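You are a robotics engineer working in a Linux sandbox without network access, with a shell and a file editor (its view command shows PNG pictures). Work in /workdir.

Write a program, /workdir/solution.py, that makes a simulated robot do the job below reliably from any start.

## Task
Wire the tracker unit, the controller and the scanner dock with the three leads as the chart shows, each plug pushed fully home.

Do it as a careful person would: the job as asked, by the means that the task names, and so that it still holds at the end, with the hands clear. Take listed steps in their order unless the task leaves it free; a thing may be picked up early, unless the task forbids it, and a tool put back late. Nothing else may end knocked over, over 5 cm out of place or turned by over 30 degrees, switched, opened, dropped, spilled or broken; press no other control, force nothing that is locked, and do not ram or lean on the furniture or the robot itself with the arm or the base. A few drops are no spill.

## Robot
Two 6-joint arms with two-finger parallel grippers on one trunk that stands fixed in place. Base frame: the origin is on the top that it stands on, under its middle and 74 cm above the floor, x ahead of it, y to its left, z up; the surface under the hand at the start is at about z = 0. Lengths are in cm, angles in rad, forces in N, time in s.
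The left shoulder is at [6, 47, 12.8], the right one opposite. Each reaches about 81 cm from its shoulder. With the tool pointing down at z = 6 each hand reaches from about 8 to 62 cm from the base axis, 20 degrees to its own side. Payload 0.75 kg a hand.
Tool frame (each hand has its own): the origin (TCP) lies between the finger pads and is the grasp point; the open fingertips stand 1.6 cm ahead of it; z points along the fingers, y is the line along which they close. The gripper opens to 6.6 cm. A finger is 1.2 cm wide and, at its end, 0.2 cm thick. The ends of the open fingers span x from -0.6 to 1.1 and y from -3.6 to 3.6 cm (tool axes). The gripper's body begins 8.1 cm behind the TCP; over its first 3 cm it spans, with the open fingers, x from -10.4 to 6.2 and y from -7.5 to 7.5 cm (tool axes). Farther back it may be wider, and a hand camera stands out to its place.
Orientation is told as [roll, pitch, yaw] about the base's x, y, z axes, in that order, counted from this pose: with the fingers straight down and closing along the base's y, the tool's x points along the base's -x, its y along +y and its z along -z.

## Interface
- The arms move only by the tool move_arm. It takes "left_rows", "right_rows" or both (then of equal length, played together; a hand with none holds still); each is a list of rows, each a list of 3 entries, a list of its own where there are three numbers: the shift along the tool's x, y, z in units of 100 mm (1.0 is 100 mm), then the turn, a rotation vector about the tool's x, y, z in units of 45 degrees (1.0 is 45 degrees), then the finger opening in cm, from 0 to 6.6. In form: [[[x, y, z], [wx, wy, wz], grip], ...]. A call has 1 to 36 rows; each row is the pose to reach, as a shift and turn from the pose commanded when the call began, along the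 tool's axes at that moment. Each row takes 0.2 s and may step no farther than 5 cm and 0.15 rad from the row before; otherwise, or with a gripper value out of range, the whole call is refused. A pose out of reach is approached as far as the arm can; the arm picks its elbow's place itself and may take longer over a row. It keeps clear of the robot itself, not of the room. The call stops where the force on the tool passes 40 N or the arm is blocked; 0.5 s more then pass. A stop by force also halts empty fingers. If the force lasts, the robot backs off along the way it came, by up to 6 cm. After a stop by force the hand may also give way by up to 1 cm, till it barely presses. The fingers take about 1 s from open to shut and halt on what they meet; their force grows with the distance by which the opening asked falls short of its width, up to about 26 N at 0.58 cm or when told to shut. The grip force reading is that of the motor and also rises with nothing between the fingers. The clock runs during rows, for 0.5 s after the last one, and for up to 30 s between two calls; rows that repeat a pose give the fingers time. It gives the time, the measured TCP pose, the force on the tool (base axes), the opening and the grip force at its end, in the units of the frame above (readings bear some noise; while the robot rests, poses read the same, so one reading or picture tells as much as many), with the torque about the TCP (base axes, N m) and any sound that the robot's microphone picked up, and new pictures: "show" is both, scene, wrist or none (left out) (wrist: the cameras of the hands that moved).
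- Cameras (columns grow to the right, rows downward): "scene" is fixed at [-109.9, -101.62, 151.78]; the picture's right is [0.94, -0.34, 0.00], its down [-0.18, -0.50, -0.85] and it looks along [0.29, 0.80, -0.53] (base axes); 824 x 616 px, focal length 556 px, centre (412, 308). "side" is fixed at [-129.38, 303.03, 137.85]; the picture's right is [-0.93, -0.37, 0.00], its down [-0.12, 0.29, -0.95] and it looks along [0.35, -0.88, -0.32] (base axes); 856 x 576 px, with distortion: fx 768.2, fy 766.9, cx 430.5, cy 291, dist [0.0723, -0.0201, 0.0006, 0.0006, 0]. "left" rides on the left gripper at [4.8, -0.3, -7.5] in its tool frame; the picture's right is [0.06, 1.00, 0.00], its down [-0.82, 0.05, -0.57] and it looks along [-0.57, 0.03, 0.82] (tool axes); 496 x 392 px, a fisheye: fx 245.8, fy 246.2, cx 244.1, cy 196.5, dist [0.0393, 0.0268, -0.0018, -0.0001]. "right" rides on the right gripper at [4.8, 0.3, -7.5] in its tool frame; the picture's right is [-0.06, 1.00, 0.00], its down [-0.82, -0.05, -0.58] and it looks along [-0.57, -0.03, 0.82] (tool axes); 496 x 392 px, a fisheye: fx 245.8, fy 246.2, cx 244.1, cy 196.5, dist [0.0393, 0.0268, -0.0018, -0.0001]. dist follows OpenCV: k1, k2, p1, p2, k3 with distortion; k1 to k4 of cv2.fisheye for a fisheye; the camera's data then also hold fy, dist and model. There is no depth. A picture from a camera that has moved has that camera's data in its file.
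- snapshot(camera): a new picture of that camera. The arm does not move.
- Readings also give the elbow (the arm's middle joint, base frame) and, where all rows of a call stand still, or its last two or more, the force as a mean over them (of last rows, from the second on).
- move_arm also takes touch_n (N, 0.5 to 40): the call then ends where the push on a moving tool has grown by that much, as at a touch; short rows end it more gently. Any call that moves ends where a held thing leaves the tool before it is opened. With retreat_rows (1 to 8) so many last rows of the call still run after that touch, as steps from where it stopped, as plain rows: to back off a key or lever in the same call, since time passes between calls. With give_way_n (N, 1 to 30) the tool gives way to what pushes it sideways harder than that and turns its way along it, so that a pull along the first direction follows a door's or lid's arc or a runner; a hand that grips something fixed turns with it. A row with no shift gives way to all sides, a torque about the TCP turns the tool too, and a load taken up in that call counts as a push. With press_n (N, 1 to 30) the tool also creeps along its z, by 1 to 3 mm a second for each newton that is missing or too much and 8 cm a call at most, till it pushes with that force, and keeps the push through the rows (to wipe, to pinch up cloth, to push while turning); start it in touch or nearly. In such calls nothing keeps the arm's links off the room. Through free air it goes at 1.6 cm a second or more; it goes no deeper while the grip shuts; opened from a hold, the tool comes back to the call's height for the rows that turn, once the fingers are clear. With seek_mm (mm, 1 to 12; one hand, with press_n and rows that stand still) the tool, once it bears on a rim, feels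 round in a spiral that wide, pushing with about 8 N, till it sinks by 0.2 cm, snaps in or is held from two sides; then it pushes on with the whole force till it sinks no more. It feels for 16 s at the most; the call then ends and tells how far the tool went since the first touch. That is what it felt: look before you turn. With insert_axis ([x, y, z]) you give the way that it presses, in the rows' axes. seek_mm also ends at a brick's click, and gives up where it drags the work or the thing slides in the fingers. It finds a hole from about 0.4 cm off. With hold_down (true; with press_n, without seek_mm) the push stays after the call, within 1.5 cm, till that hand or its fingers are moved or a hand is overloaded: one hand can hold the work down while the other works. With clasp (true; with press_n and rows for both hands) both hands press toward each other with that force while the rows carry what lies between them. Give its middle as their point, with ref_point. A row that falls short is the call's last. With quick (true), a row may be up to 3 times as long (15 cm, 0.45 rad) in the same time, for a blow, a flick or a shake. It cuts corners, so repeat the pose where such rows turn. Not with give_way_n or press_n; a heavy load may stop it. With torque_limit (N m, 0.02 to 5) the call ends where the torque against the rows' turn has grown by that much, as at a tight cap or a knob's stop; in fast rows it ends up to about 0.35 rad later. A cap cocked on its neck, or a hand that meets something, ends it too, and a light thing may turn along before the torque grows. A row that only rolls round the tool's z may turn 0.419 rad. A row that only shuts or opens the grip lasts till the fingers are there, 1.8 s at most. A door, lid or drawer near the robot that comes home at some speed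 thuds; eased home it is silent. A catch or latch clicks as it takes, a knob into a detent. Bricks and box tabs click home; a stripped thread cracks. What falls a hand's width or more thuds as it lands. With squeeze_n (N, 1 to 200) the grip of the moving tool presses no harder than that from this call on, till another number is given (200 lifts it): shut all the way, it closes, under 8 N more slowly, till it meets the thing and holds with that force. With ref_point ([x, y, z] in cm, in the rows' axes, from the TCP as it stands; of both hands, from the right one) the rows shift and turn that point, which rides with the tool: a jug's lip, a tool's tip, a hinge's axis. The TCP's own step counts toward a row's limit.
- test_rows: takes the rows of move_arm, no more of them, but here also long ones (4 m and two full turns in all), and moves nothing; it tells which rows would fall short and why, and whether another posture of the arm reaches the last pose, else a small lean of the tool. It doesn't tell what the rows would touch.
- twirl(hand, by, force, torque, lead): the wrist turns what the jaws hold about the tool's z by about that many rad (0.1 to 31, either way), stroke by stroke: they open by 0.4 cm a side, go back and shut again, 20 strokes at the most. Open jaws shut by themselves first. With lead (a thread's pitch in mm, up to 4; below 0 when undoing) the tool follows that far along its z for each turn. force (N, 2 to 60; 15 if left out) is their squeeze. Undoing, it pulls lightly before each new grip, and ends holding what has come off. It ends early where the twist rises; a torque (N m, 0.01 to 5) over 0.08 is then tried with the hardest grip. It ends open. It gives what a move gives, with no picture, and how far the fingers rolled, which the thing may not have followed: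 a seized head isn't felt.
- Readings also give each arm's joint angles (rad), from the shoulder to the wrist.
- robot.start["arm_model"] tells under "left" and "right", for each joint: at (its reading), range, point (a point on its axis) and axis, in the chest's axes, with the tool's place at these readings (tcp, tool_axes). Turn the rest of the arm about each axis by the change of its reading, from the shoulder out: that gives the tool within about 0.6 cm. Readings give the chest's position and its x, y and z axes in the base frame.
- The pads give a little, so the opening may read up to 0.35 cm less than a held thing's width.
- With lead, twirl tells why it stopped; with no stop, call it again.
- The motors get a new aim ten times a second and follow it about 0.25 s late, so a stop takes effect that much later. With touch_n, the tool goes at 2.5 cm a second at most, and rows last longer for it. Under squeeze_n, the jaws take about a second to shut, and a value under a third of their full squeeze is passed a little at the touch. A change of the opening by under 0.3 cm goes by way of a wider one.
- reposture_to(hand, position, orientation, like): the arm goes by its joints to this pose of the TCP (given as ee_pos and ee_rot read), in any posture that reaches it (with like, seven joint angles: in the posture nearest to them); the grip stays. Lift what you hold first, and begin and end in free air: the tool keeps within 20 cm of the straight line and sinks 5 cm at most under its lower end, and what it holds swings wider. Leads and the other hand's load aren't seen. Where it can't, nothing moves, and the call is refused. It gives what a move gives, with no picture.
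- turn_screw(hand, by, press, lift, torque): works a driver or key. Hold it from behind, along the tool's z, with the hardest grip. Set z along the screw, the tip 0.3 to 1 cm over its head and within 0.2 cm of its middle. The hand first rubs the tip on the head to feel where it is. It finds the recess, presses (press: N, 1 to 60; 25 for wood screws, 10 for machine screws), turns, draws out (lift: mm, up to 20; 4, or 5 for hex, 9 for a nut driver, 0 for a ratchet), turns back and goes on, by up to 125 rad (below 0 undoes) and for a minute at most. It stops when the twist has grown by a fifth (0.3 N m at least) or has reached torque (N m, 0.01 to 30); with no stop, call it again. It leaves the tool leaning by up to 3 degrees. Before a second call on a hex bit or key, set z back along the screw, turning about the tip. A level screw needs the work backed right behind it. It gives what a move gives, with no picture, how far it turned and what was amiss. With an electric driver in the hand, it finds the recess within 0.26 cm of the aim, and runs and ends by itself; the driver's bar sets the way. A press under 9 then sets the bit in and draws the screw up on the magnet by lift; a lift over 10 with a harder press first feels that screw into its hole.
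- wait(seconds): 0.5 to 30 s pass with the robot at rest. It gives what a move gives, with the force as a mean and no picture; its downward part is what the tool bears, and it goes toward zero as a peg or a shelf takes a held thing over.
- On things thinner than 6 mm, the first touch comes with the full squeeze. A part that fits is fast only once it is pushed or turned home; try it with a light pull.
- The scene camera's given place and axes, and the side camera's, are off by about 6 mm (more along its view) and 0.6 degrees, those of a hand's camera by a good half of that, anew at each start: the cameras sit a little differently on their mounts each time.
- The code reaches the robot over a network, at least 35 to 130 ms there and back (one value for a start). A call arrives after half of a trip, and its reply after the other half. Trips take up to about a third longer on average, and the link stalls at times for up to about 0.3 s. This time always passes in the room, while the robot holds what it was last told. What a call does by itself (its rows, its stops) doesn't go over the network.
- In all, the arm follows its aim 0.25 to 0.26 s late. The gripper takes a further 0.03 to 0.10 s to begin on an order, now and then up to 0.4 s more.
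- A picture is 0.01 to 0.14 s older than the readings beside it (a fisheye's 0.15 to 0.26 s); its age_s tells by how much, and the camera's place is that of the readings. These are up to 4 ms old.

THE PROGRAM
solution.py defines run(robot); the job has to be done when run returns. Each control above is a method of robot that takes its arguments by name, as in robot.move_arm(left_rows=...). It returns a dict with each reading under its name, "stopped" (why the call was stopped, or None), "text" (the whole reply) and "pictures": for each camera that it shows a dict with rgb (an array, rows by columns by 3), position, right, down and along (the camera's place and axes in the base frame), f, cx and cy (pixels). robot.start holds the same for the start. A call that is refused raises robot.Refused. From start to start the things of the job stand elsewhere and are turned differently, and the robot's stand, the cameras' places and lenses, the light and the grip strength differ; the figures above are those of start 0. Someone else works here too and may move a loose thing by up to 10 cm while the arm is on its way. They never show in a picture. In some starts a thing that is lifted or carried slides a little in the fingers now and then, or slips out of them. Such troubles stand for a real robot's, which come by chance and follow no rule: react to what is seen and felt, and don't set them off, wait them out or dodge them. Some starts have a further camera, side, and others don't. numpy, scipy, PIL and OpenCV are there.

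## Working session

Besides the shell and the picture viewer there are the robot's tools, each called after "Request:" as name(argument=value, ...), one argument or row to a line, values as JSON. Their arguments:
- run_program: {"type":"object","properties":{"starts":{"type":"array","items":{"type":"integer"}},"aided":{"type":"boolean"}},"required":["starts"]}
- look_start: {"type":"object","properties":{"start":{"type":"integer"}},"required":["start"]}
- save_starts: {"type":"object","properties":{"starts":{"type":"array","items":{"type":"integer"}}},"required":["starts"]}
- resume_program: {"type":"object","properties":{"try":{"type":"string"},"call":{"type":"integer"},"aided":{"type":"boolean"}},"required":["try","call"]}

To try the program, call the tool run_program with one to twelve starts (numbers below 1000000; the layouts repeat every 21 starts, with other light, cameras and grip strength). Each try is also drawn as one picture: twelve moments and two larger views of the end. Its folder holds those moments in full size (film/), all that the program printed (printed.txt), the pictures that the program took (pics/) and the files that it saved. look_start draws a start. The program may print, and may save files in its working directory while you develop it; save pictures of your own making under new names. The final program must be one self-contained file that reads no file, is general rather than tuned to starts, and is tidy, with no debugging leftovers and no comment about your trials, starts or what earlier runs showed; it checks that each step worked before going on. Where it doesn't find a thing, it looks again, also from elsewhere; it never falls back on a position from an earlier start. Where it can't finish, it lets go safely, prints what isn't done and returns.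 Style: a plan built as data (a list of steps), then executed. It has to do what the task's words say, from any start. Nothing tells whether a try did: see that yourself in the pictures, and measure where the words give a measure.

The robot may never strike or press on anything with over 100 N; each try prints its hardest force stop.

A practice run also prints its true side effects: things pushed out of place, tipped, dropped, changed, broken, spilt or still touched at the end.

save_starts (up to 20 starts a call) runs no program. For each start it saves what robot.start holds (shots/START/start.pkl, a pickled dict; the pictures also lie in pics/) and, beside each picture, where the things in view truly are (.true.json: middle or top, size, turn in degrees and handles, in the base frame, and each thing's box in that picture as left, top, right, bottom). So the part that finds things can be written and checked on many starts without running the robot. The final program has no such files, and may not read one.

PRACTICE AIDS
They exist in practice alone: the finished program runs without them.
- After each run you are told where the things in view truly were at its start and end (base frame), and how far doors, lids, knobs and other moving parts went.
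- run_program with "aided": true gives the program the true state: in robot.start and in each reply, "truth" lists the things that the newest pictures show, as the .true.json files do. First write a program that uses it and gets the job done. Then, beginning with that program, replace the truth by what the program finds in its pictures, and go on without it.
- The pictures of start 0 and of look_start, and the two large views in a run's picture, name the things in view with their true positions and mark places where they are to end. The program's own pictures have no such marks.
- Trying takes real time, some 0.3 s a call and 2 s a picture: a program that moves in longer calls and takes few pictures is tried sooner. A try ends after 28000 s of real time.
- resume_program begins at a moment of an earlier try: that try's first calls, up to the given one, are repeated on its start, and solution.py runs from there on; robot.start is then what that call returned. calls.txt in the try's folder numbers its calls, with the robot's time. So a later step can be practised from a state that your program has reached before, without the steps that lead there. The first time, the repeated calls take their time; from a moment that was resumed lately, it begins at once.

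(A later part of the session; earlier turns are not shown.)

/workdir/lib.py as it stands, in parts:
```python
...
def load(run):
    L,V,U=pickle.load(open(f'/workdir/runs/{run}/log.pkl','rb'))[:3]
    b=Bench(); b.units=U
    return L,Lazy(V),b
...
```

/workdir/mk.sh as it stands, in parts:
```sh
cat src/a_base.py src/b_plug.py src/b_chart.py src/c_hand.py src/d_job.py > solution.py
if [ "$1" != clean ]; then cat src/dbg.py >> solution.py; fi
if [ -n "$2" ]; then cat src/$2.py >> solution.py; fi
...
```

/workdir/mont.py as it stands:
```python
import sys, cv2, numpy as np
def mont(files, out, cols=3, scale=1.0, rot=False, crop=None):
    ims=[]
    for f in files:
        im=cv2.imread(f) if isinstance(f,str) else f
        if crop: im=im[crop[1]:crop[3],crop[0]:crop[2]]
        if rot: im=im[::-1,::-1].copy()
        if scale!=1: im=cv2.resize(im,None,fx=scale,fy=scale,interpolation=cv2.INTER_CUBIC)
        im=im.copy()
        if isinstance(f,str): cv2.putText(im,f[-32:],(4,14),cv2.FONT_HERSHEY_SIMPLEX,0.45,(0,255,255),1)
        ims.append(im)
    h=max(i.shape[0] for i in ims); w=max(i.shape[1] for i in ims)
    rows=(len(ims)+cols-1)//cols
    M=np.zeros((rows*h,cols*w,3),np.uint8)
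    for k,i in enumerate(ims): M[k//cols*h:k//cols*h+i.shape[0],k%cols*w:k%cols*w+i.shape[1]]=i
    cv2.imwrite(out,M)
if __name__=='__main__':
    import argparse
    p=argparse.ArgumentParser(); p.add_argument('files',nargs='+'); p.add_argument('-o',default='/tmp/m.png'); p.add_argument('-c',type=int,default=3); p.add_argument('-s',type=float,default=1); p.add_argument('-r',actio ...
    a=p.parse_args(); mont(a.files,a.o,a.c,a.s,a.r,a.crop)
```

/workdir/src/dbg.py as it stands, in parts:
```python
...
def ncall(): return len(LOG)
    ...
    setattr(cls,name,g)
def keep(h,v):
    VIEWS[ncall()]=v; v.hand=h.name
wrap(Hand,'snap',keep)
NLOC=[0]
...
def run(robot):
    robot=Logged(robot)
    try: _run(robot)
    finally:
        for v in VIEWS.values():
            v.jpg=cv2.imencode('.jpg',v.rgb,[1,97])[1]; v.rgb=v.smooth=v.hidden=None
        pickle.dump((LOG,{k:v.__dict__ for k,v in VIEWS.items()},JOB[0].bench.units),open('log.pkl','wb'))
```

```bash
cd /workdir; python3 - <<'E'
s=open('src/dbg.py').read()
s=s.replace("""def keep(h,v):
    VIEWS[ncall()]=v; v.hand=h.name
""","""PENDING=[]
def pack(n,v):
    d={k:x for k,x in v.__dict__.items() if k not in('rgb','smooth','hidden')}
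    d['jpg']=cv2.imencode('.jpg',v.rgb,[1,97])[1]; VIEWS[n]=d
def keep(h,v):
    v.hand=h.name; PENDING.append((ncall(),v))
    while len(PENDING)>(9 if ncall()<24 else 2): pack(*PENDING.pop(0))
""")
s=s.replace("""        for v in VIEWS.values():
            v.jpg=cv2.imencode('.jpg',v.rgb,[1,97])[1]; v.rgb=v.smooth=v.hidden=None
        pickle.dump((LOG,{k:v.__dict__ for k,v in VIEWS.items()},JOB[0].bench.units),open('log.pkl','wb'))""","""        while PENDING: pack(*PENDING.pop(0))
        pickle.dump((LOG,VIEWS,JOB[0].bench.units),open('log.pkl','wb'))""")
open('src/dbg.py','w').write(s)
E
sed -n '/ 133 =====/,/ 190 =====/p' runs/019_start2/trace.txt | cut -c1-180; sed -n '/ 243 =====/,/ 334 =====/p' runs/019_start2/trace.txt | cut -c1-180
```

```text
 133 ===== connect DATA () {} t=209
 136   plug [14.56 22.11  0.55  0.   -1.22 24.48] loc 100 tool [16.2  21.53 13.73  1.08 11.35  0.6 ]
 137  grasp left [  0.   -17.19   0.  ] along -1.7 open 4.0 None
 139   plug [14.8  22.13  0.54  0.   -0.7  24.96] loc 57 tool [ 13.33  22.16   7.79   2.36 -19.43  24.59]
 143   plug [14.79 22.01  0.4   0.   -1.86 25.23] loc 71 tool [ 13.21  21.28   4.21  -0.15 -18.97  25.26]
 157   centre True [14.87 22.05  0.24 -0.   -2.08 25.04] q 1.00 off [-0.2  -0.01 -0.06  0.05  0.26  0.24] F [ 9.2   4.99 20.97]
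 158   pinch 1.65
 160   held q 0.99 loc 56 pad [-1.91 -0.01  0.02] rot [-0.97 -0.32] tip [-14.09   0.    -4.25] [-1.52 22.13] F [ 0.02  0.7  -2.96] 1.65
 163   held q 1.00 loc 76 pad [-1.86 -0.    0.15] rot [-12.49   1.01] tip [-2.34 -0.77  1.17] [-10.42   0.05] F [-0.02 -0.85  1.14] 1.66
 165   held q 1.00 loc 59 pad [-1.85 -0.01  0.15] rot [-12.73   0.94] tip [-1.17 -0.16  0.12] [-0.54 -0.17] F [-0.13  0.3  -0.15] 1.66
 167   held q 1.00 loc 40 pad [-1.85 -0.01  0.23] rot [-16.81   0.33] tip [-0.6  -0.13  0.19] [-4.52 -0.27] F [-0.59 -0.01 -0.31] 1.66
 169   held q 1.00 loc 35 pad [-1.85 -0.01  0.23] rot [-16.77   0.29] tip [-0.42 -0.1   0.11] [-0.31  0.1 ] F [ 0.54 -0.2   0.17] 1.66
 171   held q 1.00 loc 39 pad [-1.84 -0.    0.25] rot [-18.98   0.11] tip [-0.71  0.06  0.03] [-1.95 -0.13] F [ 0.55 -1.79 -0.92] 1.66
 171  push [0.3 1.5] [[0. 0.]]
 173   held q 1.00 loc 31 pad [-1.84 -0.    0.26] rot [-18.82   0.16] tip [-0.04  0.2  -0.17] [-2.35 -0.07] F [-3.78  0.63 -1.77] 1.66
 173  push [0.3 4.5] [[0. 0.]]
 175   held q 1.00 loc 25 pad [-1.84 -0.    0.25] rot [-19.08   0.22] tip [0.18 0.02 0.01] [-3.29 -0.23] F [-4.02 -0.91 -3.62] 1.66
 175  push [0.3 8. ] [[0. 0.]]
 177   held q 1.00 loc 26 pad [-1.84 -0.    0.25] rot [-18.69   0.2 ] tip [0.42 0.01 0.01] [-3.23 -0.25] F [-4.41 -1.95 -7.82] 1.66
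 177  push [0.72 4.  ] [[0.01 0.01]]
 179   held q 1.00 loc 30 pad [-1.84 -0.    0.26] rot [-18.24  -0.01] tip [ 0.54 -0.02  0.05] [-6.21 -0.55] F [-2.51 -3.29 -5.58] 1.66
 179  push [0.54 0.  ] [[0.01 0.01]]
 181   held q 1.00 loc 31 pad [-1.85 -0.01  0.28] rot [-15.99  -0.06] tip [0.47 0.01 0.06] [-2.34 -0.74] F [ 0.95 -1.74 -4.69] 1.66
 181 ===== let_go DATA <run_path>.Trouble: the plug does not go in
 189   laid [18.98 22.07 13.98 -0.22 -1.14 -1.06] [-0.86 -0.34 -2.59]
 190 ===== connect SYNC () {} t=290
 243 ===== connect TRIGGER () {} t=370
 246   plug [ 19.33 -40.4    0.35  -0.     0.37   0.66] loc 36 tool [ 22.97 -38.26  13.78  -0.6   12.39   0.13]
 268  grasp right [   0.    -17.19 -137.03] along -1.7 open 6.6 [ 20.12 -24.4   -0.96]
 270   plug [ 18.96 -40.65   0.48   0.    -1.27   0.02] loc 0 tool [  17.81  -40.44    8.28   -0.56  -17.06 -136.12]
 271     right hand out of reach, approached as far as the arm can: r ... e arm can: row 3 (row 3: the arm would meet the robot's body; short by 0.9 cm and 0.0 rad)
 273     right hand out of reach, approached as far as the arm can: r ... arm can: row 1 (row 1: the arm would meet the robot's body; short by 1.0 cm and 0.017 rad)
 274   plug [ 19.32 -40.87   0.69   0.    -0.01  -1.46] loc 0 tool [  17.44  -40.75    5.41    0.48  -16.56 -137.81]
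 276     right hand out of reach, approached as far as the arm can: r ... arm can: row 1 (row 1: the arm would meet the robot's body; short by 1.1 cm and 0.035 rad)
 289   centre True [ 19.43 -41.03   0.76   0.     0.79  -2.37] q 0.86 off [ 0.42  0.33 -0.75  0.68 -1.15  0.76] F [-0.02  0.13 -1.08]
 290   pinch 1.39
 303 ===== let_go TRIGGER <run_path>.Trouble: there is no free way for the plug
 304     right hand out of reach, approached as far as the arm can: r ... arm can: row 1 (row 1: the arm would meet the robot's body; short by 1.1 cm and 0.017 rad)
 306 ===== connect POWER () {} t=429
 308   plug [ 21.81 -34.63   0.18  -0.     1.34  11.14] loc 0 tool [ 27.35 -32.39  15.96   2.15   9.27  -1.12]
 310  grasp right [  0.   -17.19   0.  ] along -1.4 open 4.0 None
 312   plug [ 21.78 -36.09   0.77   0.     1.29   8.75] loc 92 tool [ 24.15 -35.39  10.     1.58 -18.84   8.98]
 316   plug [ 21.76 -36.02   0.75  -0.    -0.63   8.17] loc 37 tool [ 23.62 -37.44   6.41  -1.29 -19.02   9.15]
 331   centre True [ 21.74 -36.1    0.77   0.    -0.4    9.27] q 1.00 off [-3.65  0.69 -1.75 -0.25  3.1  -1.11] F [2.7  0.46 0.21]
 332 ===== let_go POWER <run_path>.Trouble: the fingers closed on nothing
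 334 ===== connect DATA () {} t=475
```

View /workdir/runs/019_start2/film.png

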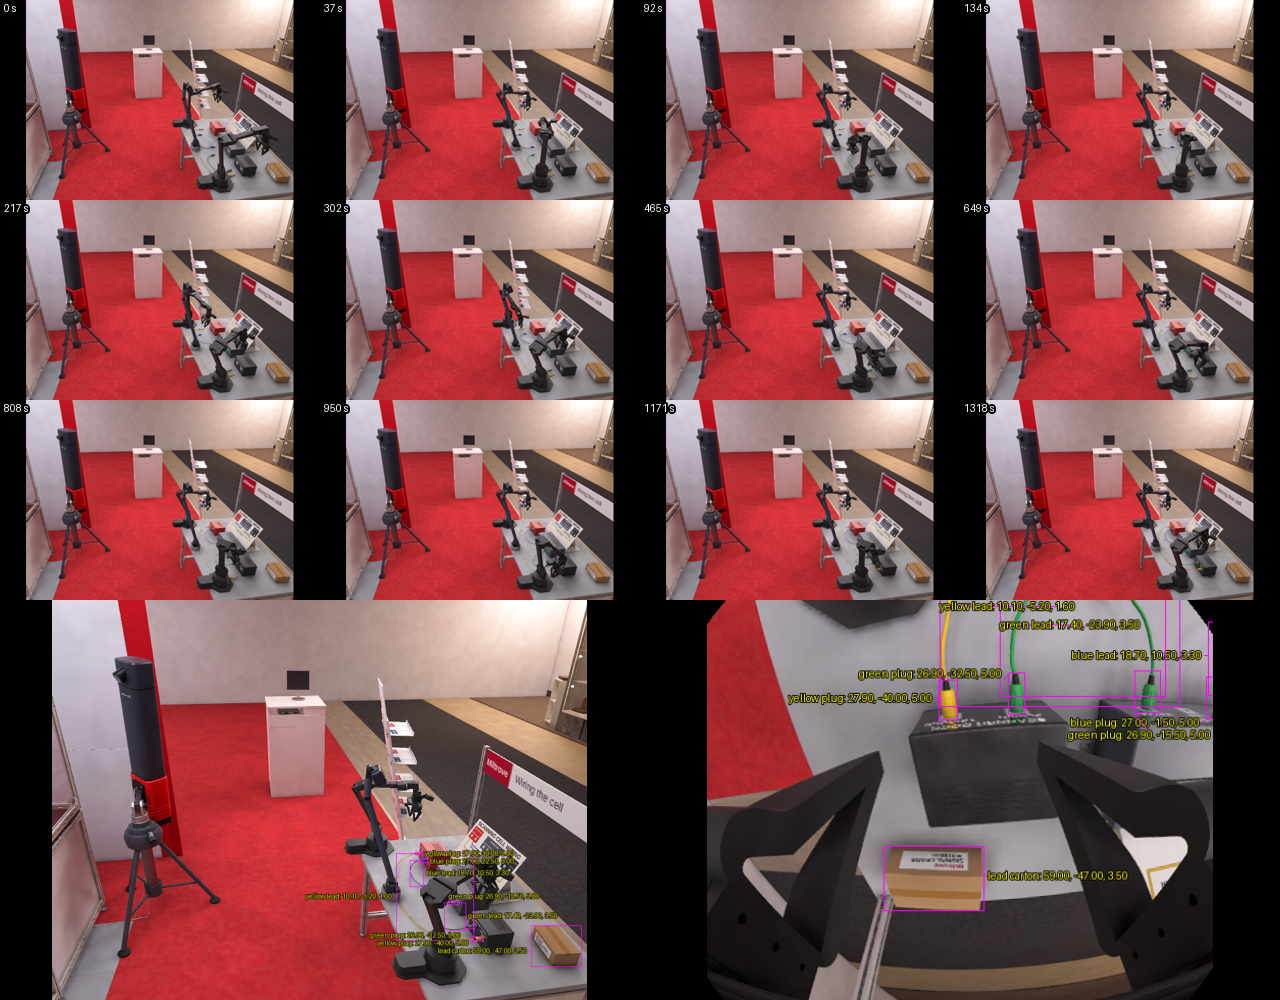

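```bash
cd /workdir; grep -v "push\|held q" runs/019_start3/trace.txt | cut -c1-200
```

```text
  18 units [array([27.95, 36.9 ,  0.29]), array([28.12,  5.73,  0.28]), array([ 28.25, -25.42,   0.22])] [array([ 4.65, -0.32, -7.4 ]), array([ 4.69,  0.49, -7.68])]
  21 wiring {'SYNC': 'yellow', 'DATA': 'blue', 'CAMERA': 'blue', 'SENSOR': 'green', 'POWER': 'green', 'TRIGGER': 'yellow'}
  30 search () {'DATA': array([14.41, 36.33, 16.24]), 'CAMERA': array([21.81, 13.75, 17.64]), 'SENSOR': array([ 7.45,  8.66, 19.58]), 'POWER': array([ 14.53, -13.65,  19.34]), 'SYNC': array([22.38, 41
  30 ===== connect SENSOR () {} t=61
  33   plug [ 7.84  8.28  0.28 -0.    2.27 19.84] loc 166 tool [10.32  8.59 13.61 -1.42 10.31 -1.64]
  58  grasp left [ -0.   -17.19 -22.92] along -1.4 open 3.7 None
  60   plug [ 8.    8.2   0.32 -0.    0.97 19.92] loc 109 tool [  6.3    7.5    7.95   1.13 -15.63  -3.34]
  64   plug [ 8.04  8.12  0.17  0.   -0.51 20.25] loc 116 tool [  6.98   7.48   4.04  -0.35 -16.55  -2.44]
  79   centre True [ 8.11  8.04 -0.25 -0.   -1.83 20.47] q 0.99 off [-0.13  0.08 -0.06  0.36  0.02  0.  ] F [2.57 2.38 3.06]
  80   pinch 1.43
 104    SOUND snap
 108    STOPPED stopped in row 4 (left hand): the arm was blocked; the commanded pose is now the measured one
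 108 ===== let_go SENSOR <run_path>.Trouble: stopped in row 4 (left hand): the arm was blocked; the commanded pose is now the measured one
 109    SOUND pop
 116   laid [ 21.16  -4.69  13.49   0.33 -18.04   0.17] [ 0.17  0.11 -1.86]
 117 ===== connect POWER () {} t=178
 120   plug [ 13.5  -18.34   0.35  -0.     0.25  15.82] loc 72 tool [ 16.   -14.06  13.77  -1.18  10.64  -0.17]
 121  grasp right [  0.   -17.19   0.  ] along -1.7 open 4.0 None
 123   plug [ 13.72 -18.29   0.72  -0.     0.55  16.21] loc 23 tool [ 12.27 -18.8    8.27  -0.15 -18.35  15.82]
 127   plug [ 13.81 -18.28   0.84   0.     0.45  16.43] loc 29 tool [ 12.21 -18.77   4.8    0.32 -16.8   16.17]
 129   centre True [ 13.81 -18.3    0.91  -0.    -0.2   16.35] q 1.00 off [-0.06 -0.03 -0.09  0.34 -0.16 -0.06] F [0.93 0.29 1.79]
 130   pinch 1.45
 150    SOUND snap
 157   short 0.0 q 1.00 loc 62 [-0.    0.01 -0.    0.61  1.83  0.13]
 158 ===== connect CAMERA () {} t=247
 161   plug [21.81 13.72  0.56  0.   -0.84 17.24] loc 103 tool [23.09 13.08 14.47 -0.91 10.42 -1.08]
 162  grasp left [  0.   -17.19   0.  ] along -1.7 open 4.0 None
 164   plug [21.89 13.79  0.62  0.   -0.12 16.5 ] loc 113 tool [ 20.13  12.67   9.22  -0.82 -17.69  16.36]
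 166   plug [21.91 13.77  0.71  0.   -1.27 16.88] loc 64 tool [ 20.25  13.13   4.57   0.3  -17.39  16.56]
 181   centre True [21.96 13.78  0.72  0.   -0.9  17.01] q 1.00 off [ 0.14  0.1  -0.07  0.29 -0.14 -0.05] F [-7.09 -8.48 16.59]
 182   pinch 1.69
 204    SOUND snap
 211   short -0.02 q 1.00 loc 92 [ 0.02  0.06 -0.02 -0.53  0.27  0.01]
 212 ===== connect DATA () {} t=332
 214   plug [14.64 37.    0.32 -0.    1.02 41.5 ] loc 91 tool [19.03 33.12 13.95 -2.16 11.53 -0.7 ]
 219  grasp left [  0.   -31.51  22.92] along -5.0 open 4.9 [21.98 31.12 28.94]
 221   plug [14.77 37.09  0.43  0.   -0.82 40.01] loc 25 tool [ 10.9   32.94   8.27  -0.48 -29.17  63.88]
 225   plug [14.7  37.16  0.61  0.   -0.86 40.32] loc 0 tool [ 10.72  33.79   4.16  -0.16 -33.08  63.03]
 231    STOPPED stopped in row 3 (left hand): the force on the tool passed its limit at 44 N (the readings are from after the stop); the commanded pose is now the measured one
 231 ===== let_go DATA <run_path>.Trouble: stopped in row 3 (left hand): the force on the tool passed its limit at 44 N (the readings are from after the stop); the commanded pose is now the measured o
 233 ===== connect SYNC () {} t=362
 235   plug [22.5  41.85  0.46 -0.    1.53 -1.69] loc 43 tool [24.08 42.01 13.64 -0.23 12.72 -0.3 ]
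 239  grasp left [  0.   -17.19   0.  ] along 2.4 open 4.0 [19.99 28.61  0.29]
 241   plug [22.61 41.86  0.6  -0.    1.27 -2.63] loc 67 tool [ 25.06  41.65   8.31   1.42 -14.4   -3.56]
 244   plug [22.56 41.85  0.8   0.    1.09 -2.29] loc 51 tool [ 25.02  41.53   4.57   0.48 -15.86  -2.66]
 247   centre True [22.53 41.8   0.9  -0.    1.3  -1.82] q 1.00 off [ 0.05  0.06 -0.01 -0.33 -0.11  0.28] F [-6.61  1.49 17.39]
 248   pinch 0.49
 255   laid [ 22.51  28.49  14.19  -0.88 -16.91   1.65] [-0.57 -0.02 -2.65]
 257   plug [ 20.26  29.02   0.4    0.     2.64 -22.67] loc 52 tool [21.94 28.67 13.43  0.14 11.95  0.25]
 258  grasp left [  0.   -17.19   0.  ] along -1.7 open 4.0 None
 260   plug [ 20.24  28.9    0.7    0.     2.   -22.89] loc 35 tool [ 18.85  29.74   8.54   0.61 -14.5  -22.32]
 264   plug [ 20.3   28.99   0.78   0.     2.85 -22.84] loc 0 tool [ 18.53  29.46   4.79   0.22 -14.94 -22.75]
 268   centre True [ 20.34  29.06   0.83   0.     1.85 -22.66] q 1.00 off [-0.1   0.08  0.03 -0.3  -0.76  0.16] F [ 5.25 -1.21  3.82]
 269   pinch 1.46
 305    SOUND snap
 314   short 0.02 q 1.00 loc 60 [-0.02  0.02  0.02 -0.95  0.83 -0.71]
 315 ===== connect TRIGGER () {} t=500
 318   plug [ 19.6  -31.92   0.49   0.    -1.29  -5.07] loc 50 tool [ 22.24 -32.25  14.33   1.18  12.63   1.59]
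 320  grasp right [ -0.   -17.19 -22.92] along -1.7 open 4.9 None
 322   plug [ 19.73 -31.84   0.69   0.    -0.62  -5.16] loc 27 tool [ 18.42 -31.65   8.58   0.5  -19.49 -28.78]
 325   plug [ 19.68 -31.81   0.74   0.     0.44  -5.33] loc 0 tool [ 18.04 -31.73   4.68   0.35 -17.68 -28.04]
 327   centre True [ 19.6  -31.81   0.75   0.     0.47  -5.26] q 1.00 off [-0.15  0.02 -0.05  0.17  0.17  0.16] F [-0.35  0.6   1.77]
 328   pinch 1.45
 360    SOUND snap
 367   short -0.02 q 1.00 loc 46 [ 0.02 -0.01 -0.02  0.75  1.01  0.39]
 368 ===== connect SENSOR () {} t=608
 370   plug [ 22.29  -4.83   0.53   0.     1.95 -23.93] loc 62 tool [23.49 -4.96 13.96 -0.29 11.63  1.54]
 371  grasp right [  0.   -17.19   0.  ] along -1.7 open 4.0 None
 373   plug [ 22.35  -4.91   0.7   -0.     1.   -24.23] loc 74 tool [ 21.02  -4.1    8.3   -0.28 -16.73 -24.54]
 375   plug [ 22.33  -4.9    0.72   0.     1.48 -24.26] loc 53 tool [ 20.87  -4.28   4.79   0.19 -16.49 -24.44]
 379   centre True [ 22.38  -4.92   0.79   0.    -0.38 -24.32] q 1.00 off [-0.05  0.13  0.08 -0.44 -1.84 -0.17] F [ 1.52  5.41 -0.91]
 380   pinch 1.44
 413   short 0.06 q 1.00 loc 91 [-0.06  0.    0.04  0.27  0.12 -0.48]
 414 ===== connect DATA () {} t=697
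 417   plug [14.66 36.98  0.4   0.    0.22 41.94] loc 78 tool [19.34 33.39 13.68 -0.16 11.87  0.01]
 419  grasp left [ -0.   -17.19  42.97] along -5.0 open 6.6 [21.98 31.12 28.94]
 421   plug [14.66 36.86  0.64 -0.   -0.46 40.71] loc 23 tool [ 11.07  33.44   8.62  -0.04 -16.29  84.66]
 423   plug [14.64 36.97  0.77 -0.   -1.26 40.76] loc 0 tool [ 10.89  33.57   4.63  -0.21 -17.8   84.28]
 427   centre True [14.65 37.02  0.82  0.   -1.18 41.16] q 1.00 off [ 0.    0.05 -0.11  0.06  0.15  0.16] F [-2.71  4.08 27.06]
 428    STOPPED stopped in row 1 (left hand): the force on the tool passed its limit at 40 N (the readings are from after the stop); the commanded pose is now the measured one
 428 ===== let_go DATA <run_path>.Trouble: stopped in row 1 (left hand): the force on the tool passed its limit at 40 N (the readings are from after the stop); the commanded pose is now the measured o
 430 ===== connect DATA () {} t=726
 432   plug [14.7  37.08  0.45  0.   -0.1  44.32] loc 75 tool [19.19 33.38 13.83 -0.14 11.71 -0.14]
 434  grasp left [ -0.   -17.19  42.97] along -5.0 open 6.6 [21.98 31.12 28.94]
 436   plug [14.68 36.92  0.62 -0.    0.97 43.91] loc 19 tool [ 11.08  33.54   8.39  -0.08 -17.4   86.61]
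 438   plug [14.67 36.97  0.74  0.   -0.34 43.74] loc 0 tool [ 11.13  33.42   4.7    0.78 -16.61  86.81]
 448    STOPPED stopped in row 2 (left hand): the force on the tool passed its limit at 41 N (the readings are from after the stop); the commanded pose is now the measured one
 448 ===== let_go DATA <run_path>.Trouble: stopped in row 2 (left hand): the force on the tool passed its limit at 41 N (the readings are from after the stop); the commanded pose is now the measured o
 450 ===== connect DATA () {} t=758
 452   plug [14.67 37.1   0.39  0.   -0.33 44.43] loc 79 tool [19.21 33.2  13.82  0.05 12.13 -0.02]
 454  grasp left [ -0.   -17.19  42.97] along -5.0 open 6.6 [21.98 31.12 28.94]
 456   plug [14.68 36.91  0.62  0.    0.68 43.83] loc 16 tool [ 11.11  33.61   8.28   0.02 -17.76  86.36]
 458   plug [14.68 36.99  0.7   0.   -0.11 43.8 ] loc 0 tool [ 11.14  33.46   4.76   0.32 -16.85  87.37]
 464    STOPPED stopped in row 3 (left hand): the force on the tool passed its limit at 40 N (the readings are from after the stop); the commanded pose is now the measured one
 464 ===== let_go DATA <run_path>.Trouble: stopped in row 3 (left hand): the force on the tool passed its limit at 40 N (the readings are from after the stop); the commanded pose is now the measured o
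 466 ===== connect DATA () {} t=786
 468   plug [14.69 37.07  0.42  0.   -0.17 44.58] loc 77 tool [19.18 33.29 13.76  0.2  12.01  0.07]
 470  grasp left [ -0.   -17.19  42.97] along -5.0 open 6.6 [21.98 31.12 28.94]
 472   plug [14.67 36.93  0.62 -0.    0.89 43.82] loc 16 tool [ 11.1   33.54   8.33   0.11 -17.69  87.22]
 474   plug [14.66 36.99  0.7   0.   -0.19 43.74] loc 0 tool [ 11.14  33.46   4.76   0.45 -16.71  86.99]
 481    STOPPED stopped in row 3 (left hand): the force on the tool passed its limit at 41 N (the readings are from after the stop); the commanded pose is now the measured one
 481 ===== let_go DATA <run_path>.Trouble: stopped in row 3 (left hand): the force on the tool passed its limit at 41 N (the readings are from after the stop); the commanded pose is now the measured o
 483 ===== check SENSOR
 486   short 0.04 q 1.00 loc 169 [-0.04  0.04 -0.01 -0.15  1.77 -0.44]
 487 ===== check POWER
 489   short 0.08 q 1.00 loc 90 [-0.08 -0.01  0.01  0.13  3.01  0.42]
 490 ===== check CAMERA
 493   short -0.05 q 0.99 loc 170 [ 0.05  0.03 -0.09 -0.31  1.28  0.24]
 494 ===== check SYNC
 496   short 0.06 q 1.00 loc 80 [-0.06  0.02 -0.03 -0.75  1.56 -0.25]
 497 ===== check TRIGGER
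 500   short 0.01 q 1.00 loc 66 [-0.01  0.01 -0.07 -0.51  0.94  0.44]
```

```bash
cd /workdir; grep -v "push\|held q" runs/019_start4/trace.txt | cut -c1-200 | head -120
```

```text
  18 units [array([28.04, 36.04,  0.16]), array([28.14,  4.78,  0.25]), array([ 28.29, -26.46,   0.29])] [array([ 5.02, -0.07, -7.99]), array([ 4.91,  0.27, -7.86])]
  25 wiring {'SYNC': 'yellow', 'DATA': 'blue', 'CAMERA': 'blue', 'SENSOR': 'green', 'POWER': 'green', 'TRIGGER': 'yellow'}
  34 search () {'DATA': array([19.33, 26.8 , -3.69]), 'CAMERA': array([17.53,  2.73, -3.9 ]), 'SENSOR': array([ 6.34,  8.37, 14.01]), 'POWER': array([ 12.07, -14.27,  15.25]), 'SYNC': array([23.22, 38
  34 ===== connect SENSOR () {} t=66
  37   plug [ 6.69  8.    0.47  0.    0.26 14.6 ] loc 154 tool [10.79  8.24 13.36 -0.46 10.1  -1.07]
  54  grasp right [  0.   -17.19  22.92] along -1.4 open 3.7 None
  56   plug [ 6.96  8.    0.43  0.    0.8  14.98] loc 122 tool [  5.41   7.73   7.89  -1.33 -18.48  38.01]
  59   plug [ 6.75  8.01  0.35 -0.   -0.53 14.62] loc 135 tool [  5.46   7.72   4.28  -0.65 -16.91  38.1 ]
  60     right hand out of reach, approached as far as the arm can: r ... e arm can: row 2 (row 2: the arm would meet the robot's body; short by 1.6 cm and 0.0 rad)
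  60 ===== let_go SENSOR <run_path>.Trouble: the right hand does not reach that far
  62 ===== connect POWER () {} t=108
  64   plug [ 12.41 -14.15   0.58   0.     3.16  15.01] loc 96 tool [ 13.58 -14.49  15.54   0.71  10.2   -1.31]
  65  grasp right [  0.   -17.19   0.  ] along -1.7 open 4.0 None
  67   plug [ 12.51 -14.16   0.65   0.     2.64  15.22] loc 48 tool [ 10.81 -14.9    9.86   1.39 -14.27  16.49]
  71   plug [ 12.6  -14.12   0.65   0.     0.08  15.21] loc 46 tool [ 11.08 -15.01   4.67  -1.01 -14.67  15.77]
  86   centre True [ 12.7  -14.13   0.47   0.    -0.9   15.17] q 1.00 off [ 0.02  0.27 -0.08  0.9   0.51  0.22] F [ 0.69  0.09 -2.54]
  87   pinch 1.46
 190 ===== let_go POWER <run_path>.Trouble: the plug does not find the hole
 198   laid [ 18.88 -23.24  14.21  -2.83 -17.88  -0.02] [-0.32  0.12 -2.39]
 199 ===== connect CAMERA () {} t=340
 202   plug [17.46  2.73  0.62  0.    0.65 -4.81] loc 115 tool [19.19  2.92 13.78  0.28 10.96 -0.63]
 204  grasp left [  0.   -17.19   0.  ] along -1.7 open 4.0 None
 206   plug [17.56  2.71  0.6   0.   -0.05 -4.81] loc 83 tool [ 15.92   2.49   8.59   0.77 -17.62  -4.87]
 208   plug [17.54  2.77  0.61  0.   -0.64 -5.14] loc 68 tool [ 15.87   2.89   4.57  -0.08 -17.54  -5.22]
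 211   centre True [17.67  2.77  0.42 -0.   -1.97 -5.17] q 1.00 off [-0.1   0.02  0.05  0.02  0.11  0.14] F [0.16 0.24 4.05]
 212   pinch 1.7
 234    SOUND snap
 241   short -0.02 q 1.00 loc 109 [ 0.02  0.01 -0.02 -0.63  0.34 -0.11]
 242 ===== connect SYNC () {} t=420
 244   plug [23.16 38.8   0.59  0.    1.83 -1.4 ] loc 50 tool [24.78 38.74 14.3  -1.34 11.68 -0.88]
 273  grasp left [ 0.   -5.73  0.  ] along -0.7 open 4.0 [22.08 21.77  0.16]
 275   plug [23.3  38.8   0.76 -0.   -0.12 -1.51] loc 52 tool [22.94 38.69  8.45  0.67 -5.   -1.56]
 277   plug [23.28 38.75  0.8   0.   -0.11 -1.15] loc 46 tool [22.81 38.74  4.83 -0.56 -5.46 -1.39]
 279   centre True [23.31 38.78  0.8  -0.   -0.7  -1.09] q 1.00 off [-0.04  0.09  0.06 -0.14 -0.28  0.38] F [0.98 0.77 1.74]
 280   pinch 1.43
 287   laid [21.5  21.64 14.34 -0.44 -5.82  1.18] [ 0.34 -0.15 -2.52]
 289   plug [ 21.8   21.12   0.51  -0.     1.67 -32.78] loc 27 tool [23.4  21.59 13.83 -0.63 11.86 -0.41]
 290  grasp left [  0.   -17.19   0.  ] along -1.7 open 4.0 None
 292   plug [ 21.74  21.21   0.79   0.     1.59 -33.4 ] loc 110 tool [ 20.55  21.97   8.48   0.56 -15.68 -33.78]
 294   plug [ 21.75  21.21   0.8    0.     0.6  -33.33] loc 95 tool [ 20.38  22.13   4.85   0.31 -15.9  -33.22]
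 296   centre True [ 21.8   21.2    0.71   0.    -0.24 -33.26] q 1.00 off [-0.04 -0.   -0.03 -0.38 -0.11  0.42] F [ 0.95 -0.08  1.7 ]
 297   pinch 1.44
 331    SOUND snap
 338   short 0.1 q 1.00 loc 63 [-0.1   0.01  0.08  0.24  0.89 -0.24]
 339 ===== connect DATA () {} t=560
 341   plug [19.54 26.63  0.53 -0.   -1.23 -8.84] loc 50 tool [21.12 27.08 13.82  1.04 11.57 -0.21]
 342  grasp left [  0.   -17.19   0.  ] along -1.7 open 4.0 None
 344   plug [19.02 26.65  0.51  0.    1.95 -9.19] loc 0 tool [ 17.78  26.73   8.53   0.62 -18.47  -9.01]
 348   plug [19.02 26.85  0.48  0.    1.08 -9.13] loc 0 tool [ 17.39  26.97   4.54   0.26 -15.03  -9.25]
 352   centre True [19.2  26.69  0.58  0.    0.69 -8.89] q 1.00 off [ 0.06 -0.02  0.02 -0.   -0.17 -0.12] F [-0.75  3.42  2.03]
 353   pinch 1.71
 377    SOUND snap
 384   short -0.02 q 0.98 loc 52 [ 0.02  0.02 -0.04 -0.53 -1.47  0.17]
 385 ===== connect TRIGGER () {} t=693
 388   plug [ 21.02 -35.31   0.58   0.     1.64  -4.37] loc 45 tool [ 22.5  -34.38  14.61  -0.92  10.56  -0.05]
 390  grasp right [  0.   -17.19   0.  ] along -1.7 open 4.0 None
 392   plug [ 20.89 -35.14   0.77   0.    -1.45  -4.24] loc 0 tool [ 19.18 -35.29   9.01  -0.54 -14.93  -2.91]
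 396   plug [ 20.9  -35.22   0.86   0.    -1.    -4.48] loc 0 tool [ 19.11 -35.58   4.98  -1.91 -18.12  -3.92]
 397     right hand out of reach, approached as far as the arm can: r ... arm can: row 1 (row 1: the arm would meet the robot's body; short by 0.7 cm and 0.017 rad)
 397 ===== let_go TRIGGER <run_path>.Trouble: the right hand does not reach that far
 399 ===== connect SENSOR () {} t=717
 402   plug [ 8.27  4.13  0.43  0.    3.93 47.35] loc 142 tool [10.73  7.72 13.99 -0.13 10.49 -0.59]
 405  grasp right [  0.   -17.19   0.  ] along -1.4 open 4.0 None
 407   plug [ 8.27  4.13  0.47 -0.   -0.16 48.36] loc 117 tool [  9.02   3.02  11.94  -1.15 -13.57  47.89]
 411   plug [ 8.56  4.13  0.43  0.   -0.25 48.63] loc 86 tool [  7.76   2.56   5.3   -1.97 -15.54  48.56]
 412     right hand out of reach, approached as far as the arm can: r ... arm can: row 3 (row 3: the arm would meet the robot's body; short by 0.9 cm and 0.017 rad)
 412 ===== let_go SENSOR <run_path>.Trouble: the right hand does not reach that far
 414 ===== connect POWER () {} t=751
 416   plug [ 20.06 -23.17   0.59   0.     1.97   6.13] loc 88 tool [ 21.37 -22.7   19.43  -0.18   9.74  -3.11]
 417  grasp right [  0.   -17.19   0.  ] along -1.7 open 4.0 None
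 419   plug [ 20.1  -23.18   0.72   0.     0.82   6.1 ] loc 78 tool [ 18.56 -23.93  13.4   -0.62 -15.03   7.37]
 423   plug [ 20.15 -23.16   0.7    0.     1.46   6.15] loc 51 tool [ 18.74 -24.23   8.28  -3.08 -16.66   5.8 ]
 438   centre True [ 20.2  -23.15   0.76   0.    -0.1    5.91] q 1.00 off [-0.47  1.09 -3.54  3.26  0.81  0.46] F [0.06 0.32 2.06]
 439 ===== let_go POWER <run_path>.Trouble: the fingers closed on nothing
 441 ===== connect TRIGGER () {} t=801
 443   plug [ 21.04 -35.31   0.64   0.     1.17  -3.98] loc 43 tool [ 22.43 -34.88  18.32  -1.95  12.14  -3.3 ]
 445  grasp right [  0.   -17.19   0.  ] along -1.7 open 4.0 None
 447   plug [ 21.12 -35.24   0.63   0.    -1.19  -4.34] loc 44 tool [ 19.57 -35.69  12.86  -2.37 -15.54  -2.8 ]
 451   plug [ 21.   -35.37   0.78   0.    -0.74  -4.64] loc 0 tool [ 19.68 -36.17   8.67  -3.41 -18.7   -5.48]
 466   centre True [ 20.99 -35.31   0.79  -0.    -0.64  -4.64] q 1.00 off [-0.23  1.23 -4.31  3.3   0.34  1.03] F [-0.08  0.19  2.19]
 467 ===== let_go TRIGGER <run_path>.Trouble: the fingers closed on nothing
 469 ===== connect SENSOR () {} t=853
 471   plug [ 8.23  4.19  0.45  0.    1.08 48.14] loc 117 tool [13.65  3.47 17.5  -2.77 10.94 -4.91]
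 677     right hand out of reach, approached as far as the arm can: r ... ed as far as the arm can: row 2 (row 2: the arm is stretched; short by 0.7 cm and 0.0 rad)
 677 ===== let_go SENSOR <run_path>.Trouble: the right hand does not reach that far
 678 ===== connect POWER () {} t=1043
 679     right hand out of reach, approached as far as the arm can: r ...  as far as the arm can: row 1 (row 1: the arm is stretched; short by 3.9 cm and 0.017 rad)
 679 ===== let_go POWER <run_path>.Trouble: the right hand does not reach that far
 680 ===== connect TRIGGER () {} t=1045
 681     right hand out of reach, approached as far as the arm can: r ... ed as far as the arm can: row 1 (row 1: the arm is stretched; short by 3.8 cm and 0.0 rad)
 681 ===== let_go TRIGGER <run_path>.Trouble: the right hand does not reach that far
 682 ===== connect SENSOR () {} t=1048
 683     right hand out of reach, approached as far as the arm can: r ... ed as far as the arm can: row 1 (row 1: the arm is stretched; short by 3.7 cm and 0.0 rad)
 683 ===== let_go SENSOR <run_path>.Trouble: the right hand does not reach that far
 684 ===== connect POWER () {} t=1050
 685     right hand out of reach, approached as far as the arm can: r ...  as far as the arm can: row 1 (row 1: the arm is stretched; short by 4.0 cm and 0.035 rad)
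 685 ===== let_go POWER <run_path>.Trouble: the right hand does not reach that far
 686 ===== connect TRIGGER () {} t=1053
 687     right hand out of reach, approached as far as the arm can: r ... ed as far as the arm can: row 1 (row 1: the arm is stretched; short by 3.8 cm and 0.0 rad)
 687 ===== let_go TRIGGER <run_path>.Trouble: the right hand does not reach that far
 688 ===== connect SENSOR () {} t=1055
 689     right hand out of reach, approached as far as the arm can: r ... ed as far as the arm can: row 1 (row 1: the arm is stretched; short by 3.8 cm and 0.0 rad)
 689 ===== let_go SENSOR <run_path>.Trouble: the right hand does not reach that far
 690 ===== connect POWER () {} t=1058
 691     right hand out of reach, approached as far as the arm can: r ...  as far as the arm can: row 1 (row 1: the arm is stretched; short by 2.7 cm and 0.017 rad)
 691 ===== let_go POWER <run_path>.Trouble: the right hand does not reach that far
 692 ===== connect TRIGGER () {} t=1061
 693     right hand out of reach, approached as far as the arm can: r ... ed as far as the arm can: row 1 (row 1: the arm is stretched; short by 3.8 cm and 0.0 rad)
 693 ===== let_go TRIGGER <run_path>.Trouble: the right hand does not reach that far
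 694 ===== check CAMERA
 695     right hand out of reach, approached as far as the arm can: r ... ed as far as the arm can: row 1 (row 1: the arm is stretched; short by 3.6 cm and 0.0 rad)
 695 ===== let_go CAMERA <run_path>.Trouble: the right hand does not reach that far
 696 ===== connect CAMERA () {} t=1066
 697     right hand out of reach, approached as far as the arm can: r ...  as far as the arm can: row 1 (row 1: the arm is stretched; short by 3.9 cm and 0.017 rad)
 697 ===== let_go CAMERA <run_path>.Trouble: the right hand does not reach that far
 698 ===== connect CAMERA () {} t=1068
 699     right hand out of reach, approached as far as the arm can: r ... n: row 1 (row 1: joint 5 at its end (1 is at the shoulder); short by 3.6 cm and 0.017 rad)
 699 ===== let_go CAMERA <run_path>.Trouble: the right hand does not reach that far
 700 ===== connect CAMERA () {} t=1071
 701     right hand out of reach, approached as far as the arm can: r ...  as far as the arm can: row 1 (row 1: the arm is stretched; short by 3.9 cm and 0.017 rad)
```

```bash
cd /workdir; cat > /tmp/t.py <<'E'
import sys; sys.path.insert(0,'/workdir')
from lib import *
L,V,b=load('019_start4')
for i in (59,396,411): print(i,L[i][0],L[i][2]['text'],'\n',list(L[i][2].keys()))
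for i in (52,53): print(L[i][0],L[i][2]['text'])
E
python3 /tmp/t.py
```

```text
59 move_arm time_s: 103.5
left_ee_pos: [24.34, 37.75, 25.11]
left_ee_rot: [-0.056, -0.01, 0.04]
left_ft_force: [0.8, -0.9, -0.6]
left_moment: [-0.03, 0.03, 0.08]
left_finger_gap: 6.59
left_finger_force: 0.0
left_joint angles: [0.424, -0.527, 0.0, 1.988, 0.045, 1.648, 0.468]
left_elbow: [-3.16, 51.13, 41.68]
right_ee_pos: [5.94, 7.86, 3.19]
right_ee_rot: [0.009, -0.262, 0.656]
right_ft_force: [0.2, -0.2, 1.9]
right_moment: [-0.05, 0.04, 0.03]
right_finger_gap: 3.71
right_finger_force: 0.1
right_joint angles: [1.649, 0.675, 0.0, 1.234, -0.241, 1.091, 1.089]
right_elbow: [4.1, -23.98, 32.4]
right hand out of reach, approached as far as the arm can: row 2 (row 2: the arm would meet the robot's body; short by 1.6 cm and 0.0 rad)
right joints allow a turn about the tool's z of: [0.524, 0.0]
chest position: [-0.01, -0.01, 12.8]
chest axes: [[1.0, 0.0, 0.0], [0.0, 1.0, 0.0], [0.0, 0.0, 1.0]] 
 ['stopped', 'text', 'time_s', 'left_ee_pos', 'left_ee_rot', 'left_ft_force', 'left_moment', 'left_finger_gap', 'left_finger_force', 'left_joint angles', 'left_elbow', 'right_ee_pos', 'right_ee_rot', 'right_ft_force', 'right_moment', 'right_finger_gap', 'right_finger_force', 'right_joint angles', 'right_elbow', 'right hand out of reach, approached as far as the arm can', "right joints allow a turn about the tool's z of", 'chest position', 'chest axes']
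396 move_arm time_s: 712.4
left_ee_pos: [24.18, 37.89, 24.86]
left_ee_rot: [-0.047, 0.01, 0.047]
left_ft_force: [-0.9, 0.3, -1.0]
left_moment: [0.03, -0.05, 0.05]
left_finger_gap: 6.56
left_finger_force: 0.1
left_joint angles: [0.419, -0.522, 0.0, 1.991, 0.047, 1.66, 0.469]
left_elbow: [-3.06, 50.97, 41.64]
right_ee_pos: [19.27, -35.68, 4.67]
right_ee_rot: [-0.049, -0.293, -0.07]
right_ft_force: [-0.5, 1.0, 1.1]
right_moment: [0.0, 0.02, 0.01]
right_finger_gap: 4.01
right_finger_force: 0.1
right_joint angles: [1.031, -0.496, 0.0, 2.721, -0.377, 0.862, 1.347]
right_elbow: [1.5, -55.03, 42.19]
right hand out of reach, approached as far as the arm can: row 1 (row 1: the arm would meet the robot's body; short by 0.7 cm and 0.017 rad)
right joints allow a turn about the tool's z of: [0.0, -1.571]
chest position: [-0.01, -0.01, 12.8]
chest axes: [[1.0, 0.0, 0.0], [0.0, 1.0, 0.0], [0.0, 0.0, 1.0]] 
 ['stopped', 'text', 'time_s', 'left_ee_pos', 'left_ee_rot', 'left_ft_force', 'left_moment', 'left_finger_gap', 'left_finger_force', 'left_joint angles', 'left_elbow', 'right_ee_pos', 'right_ee_rot', 'right_ft_force', 'right_moment', 'right_finger_gap', 'right_finger_force', 'right_joint angles', 'right_elbow', 'right hand out of reach, approached as far as the arm can', "right joints allow a turn about the tool's z of", 'chest position', 'chest axes']
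411 move_arm time_s: 746.6
left_ee_pos: [24.12, 37.71, 25.55]
left_ee_rot: [-0.066, -0.005, 0.047]
left_ft_force: [-0.1, -0.7, -0.9]
left_moment: [0.0, 0.0, 0.07]
left_finger_gap: 6.56
left_finger_force: 0.1
left_joint angles: [0.417, -0.532, 0.0, 1.976, 0.058, 1.663, 0.469]
left_elbow: [-3.25, 50.93, 41.75]
right_ee_pos: [8.06, 2.51, 3.84]
right_ee_rot: [-0.035, -0.237, 0.834]
right_ft_force: [-0.7, 0.3, 2.3]
right_moment: [-0.1, 0.03, 0.04]
right_finger_gap: 4.0
right_finger_force: 0.0
right_joint angles: [1.606, 0.497, 0.0, 1.525, -0.229, 0.984, 0.888]
right_elbow: [5.47, -27.38, 36.11]
right hand out of reach, approached as far as the arm can: row 3 (row 3: the arm would meet the robot's body; short by 0.9 cm and 0.017 rad)
right joints allow a turn about the tool's z of: [0.0, 0.0]
chest position: [-0.01, -0.01, 12.8]
chest axes: [[1.0, 0.0, 0.0], [0.0, 1.0, 0.0], [0.0, 0.0, 1.0]] 
 ['stopped', 'text', 'time_s', 'left_ee_pos', 'left_ee_rot', 'left_ft_force', 'left_moment', 'left_finger_gap', 'left_finger_force', 'left_joint angles', 'left_elbow', 'right_ee_pos', 'right_ee_rot', 'right_ft_force', 'right_moment', 'right_finger_gap', 'right_finger_force', 'right_joint angles', 'right_elbow', 'right hand out of reach, approached as far as the arm can', "right joints allow a turn about the tool's z of", 'chest position', 'chest axes']
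move_arm time_s: 92.5
left_ee_pos: [24.31, 37.69, 25.05]
left_ee_rot: [-0.054, -0.008, 0.04]
left_ft_force: [0.2, -0.9, -0.2]
left_mean force: [0.51, -1.4, -0.89]
left_moment: [-0.02, -0.02, 0.06]
left_finger_gap: 6.59
left_finger_force: 0.1
left_joint angles: [0.426, -0.527, 0.0, 1.99, 0.045, 1.648, 0.469]
left_elbow: [-2.88, 51.34, 41.84]
right_ee_pos: [23.68, -38.25, 24.85]
right_ee_rot: [0.0, 0.025, -0.011]
right_ft_force: [0.2, -0.6, 1.0]
right_mean force: [0.6, -0.2, 0.35]
right_moment: [0.08, -0.02, 0.04]
right_finger_gap: 3.71
right_finger_force: 0.1
right_joint angles: [0.449, -0.517, 0.0, 1.988, 0.01, 1.695, 0.461]
right_elbow: [-2.78, -51.26, 41.71]
right joints allow a turn about the tool's z of: [2.443, -3.491]
chest position: [-0.01, -0.01, 12.8]
chest axes: [[1.0, 0.0, 0.0], [0.0, 1.0, 0.0], [0.0, 0.0, 1.0]]
test_rows every row is in reach
```

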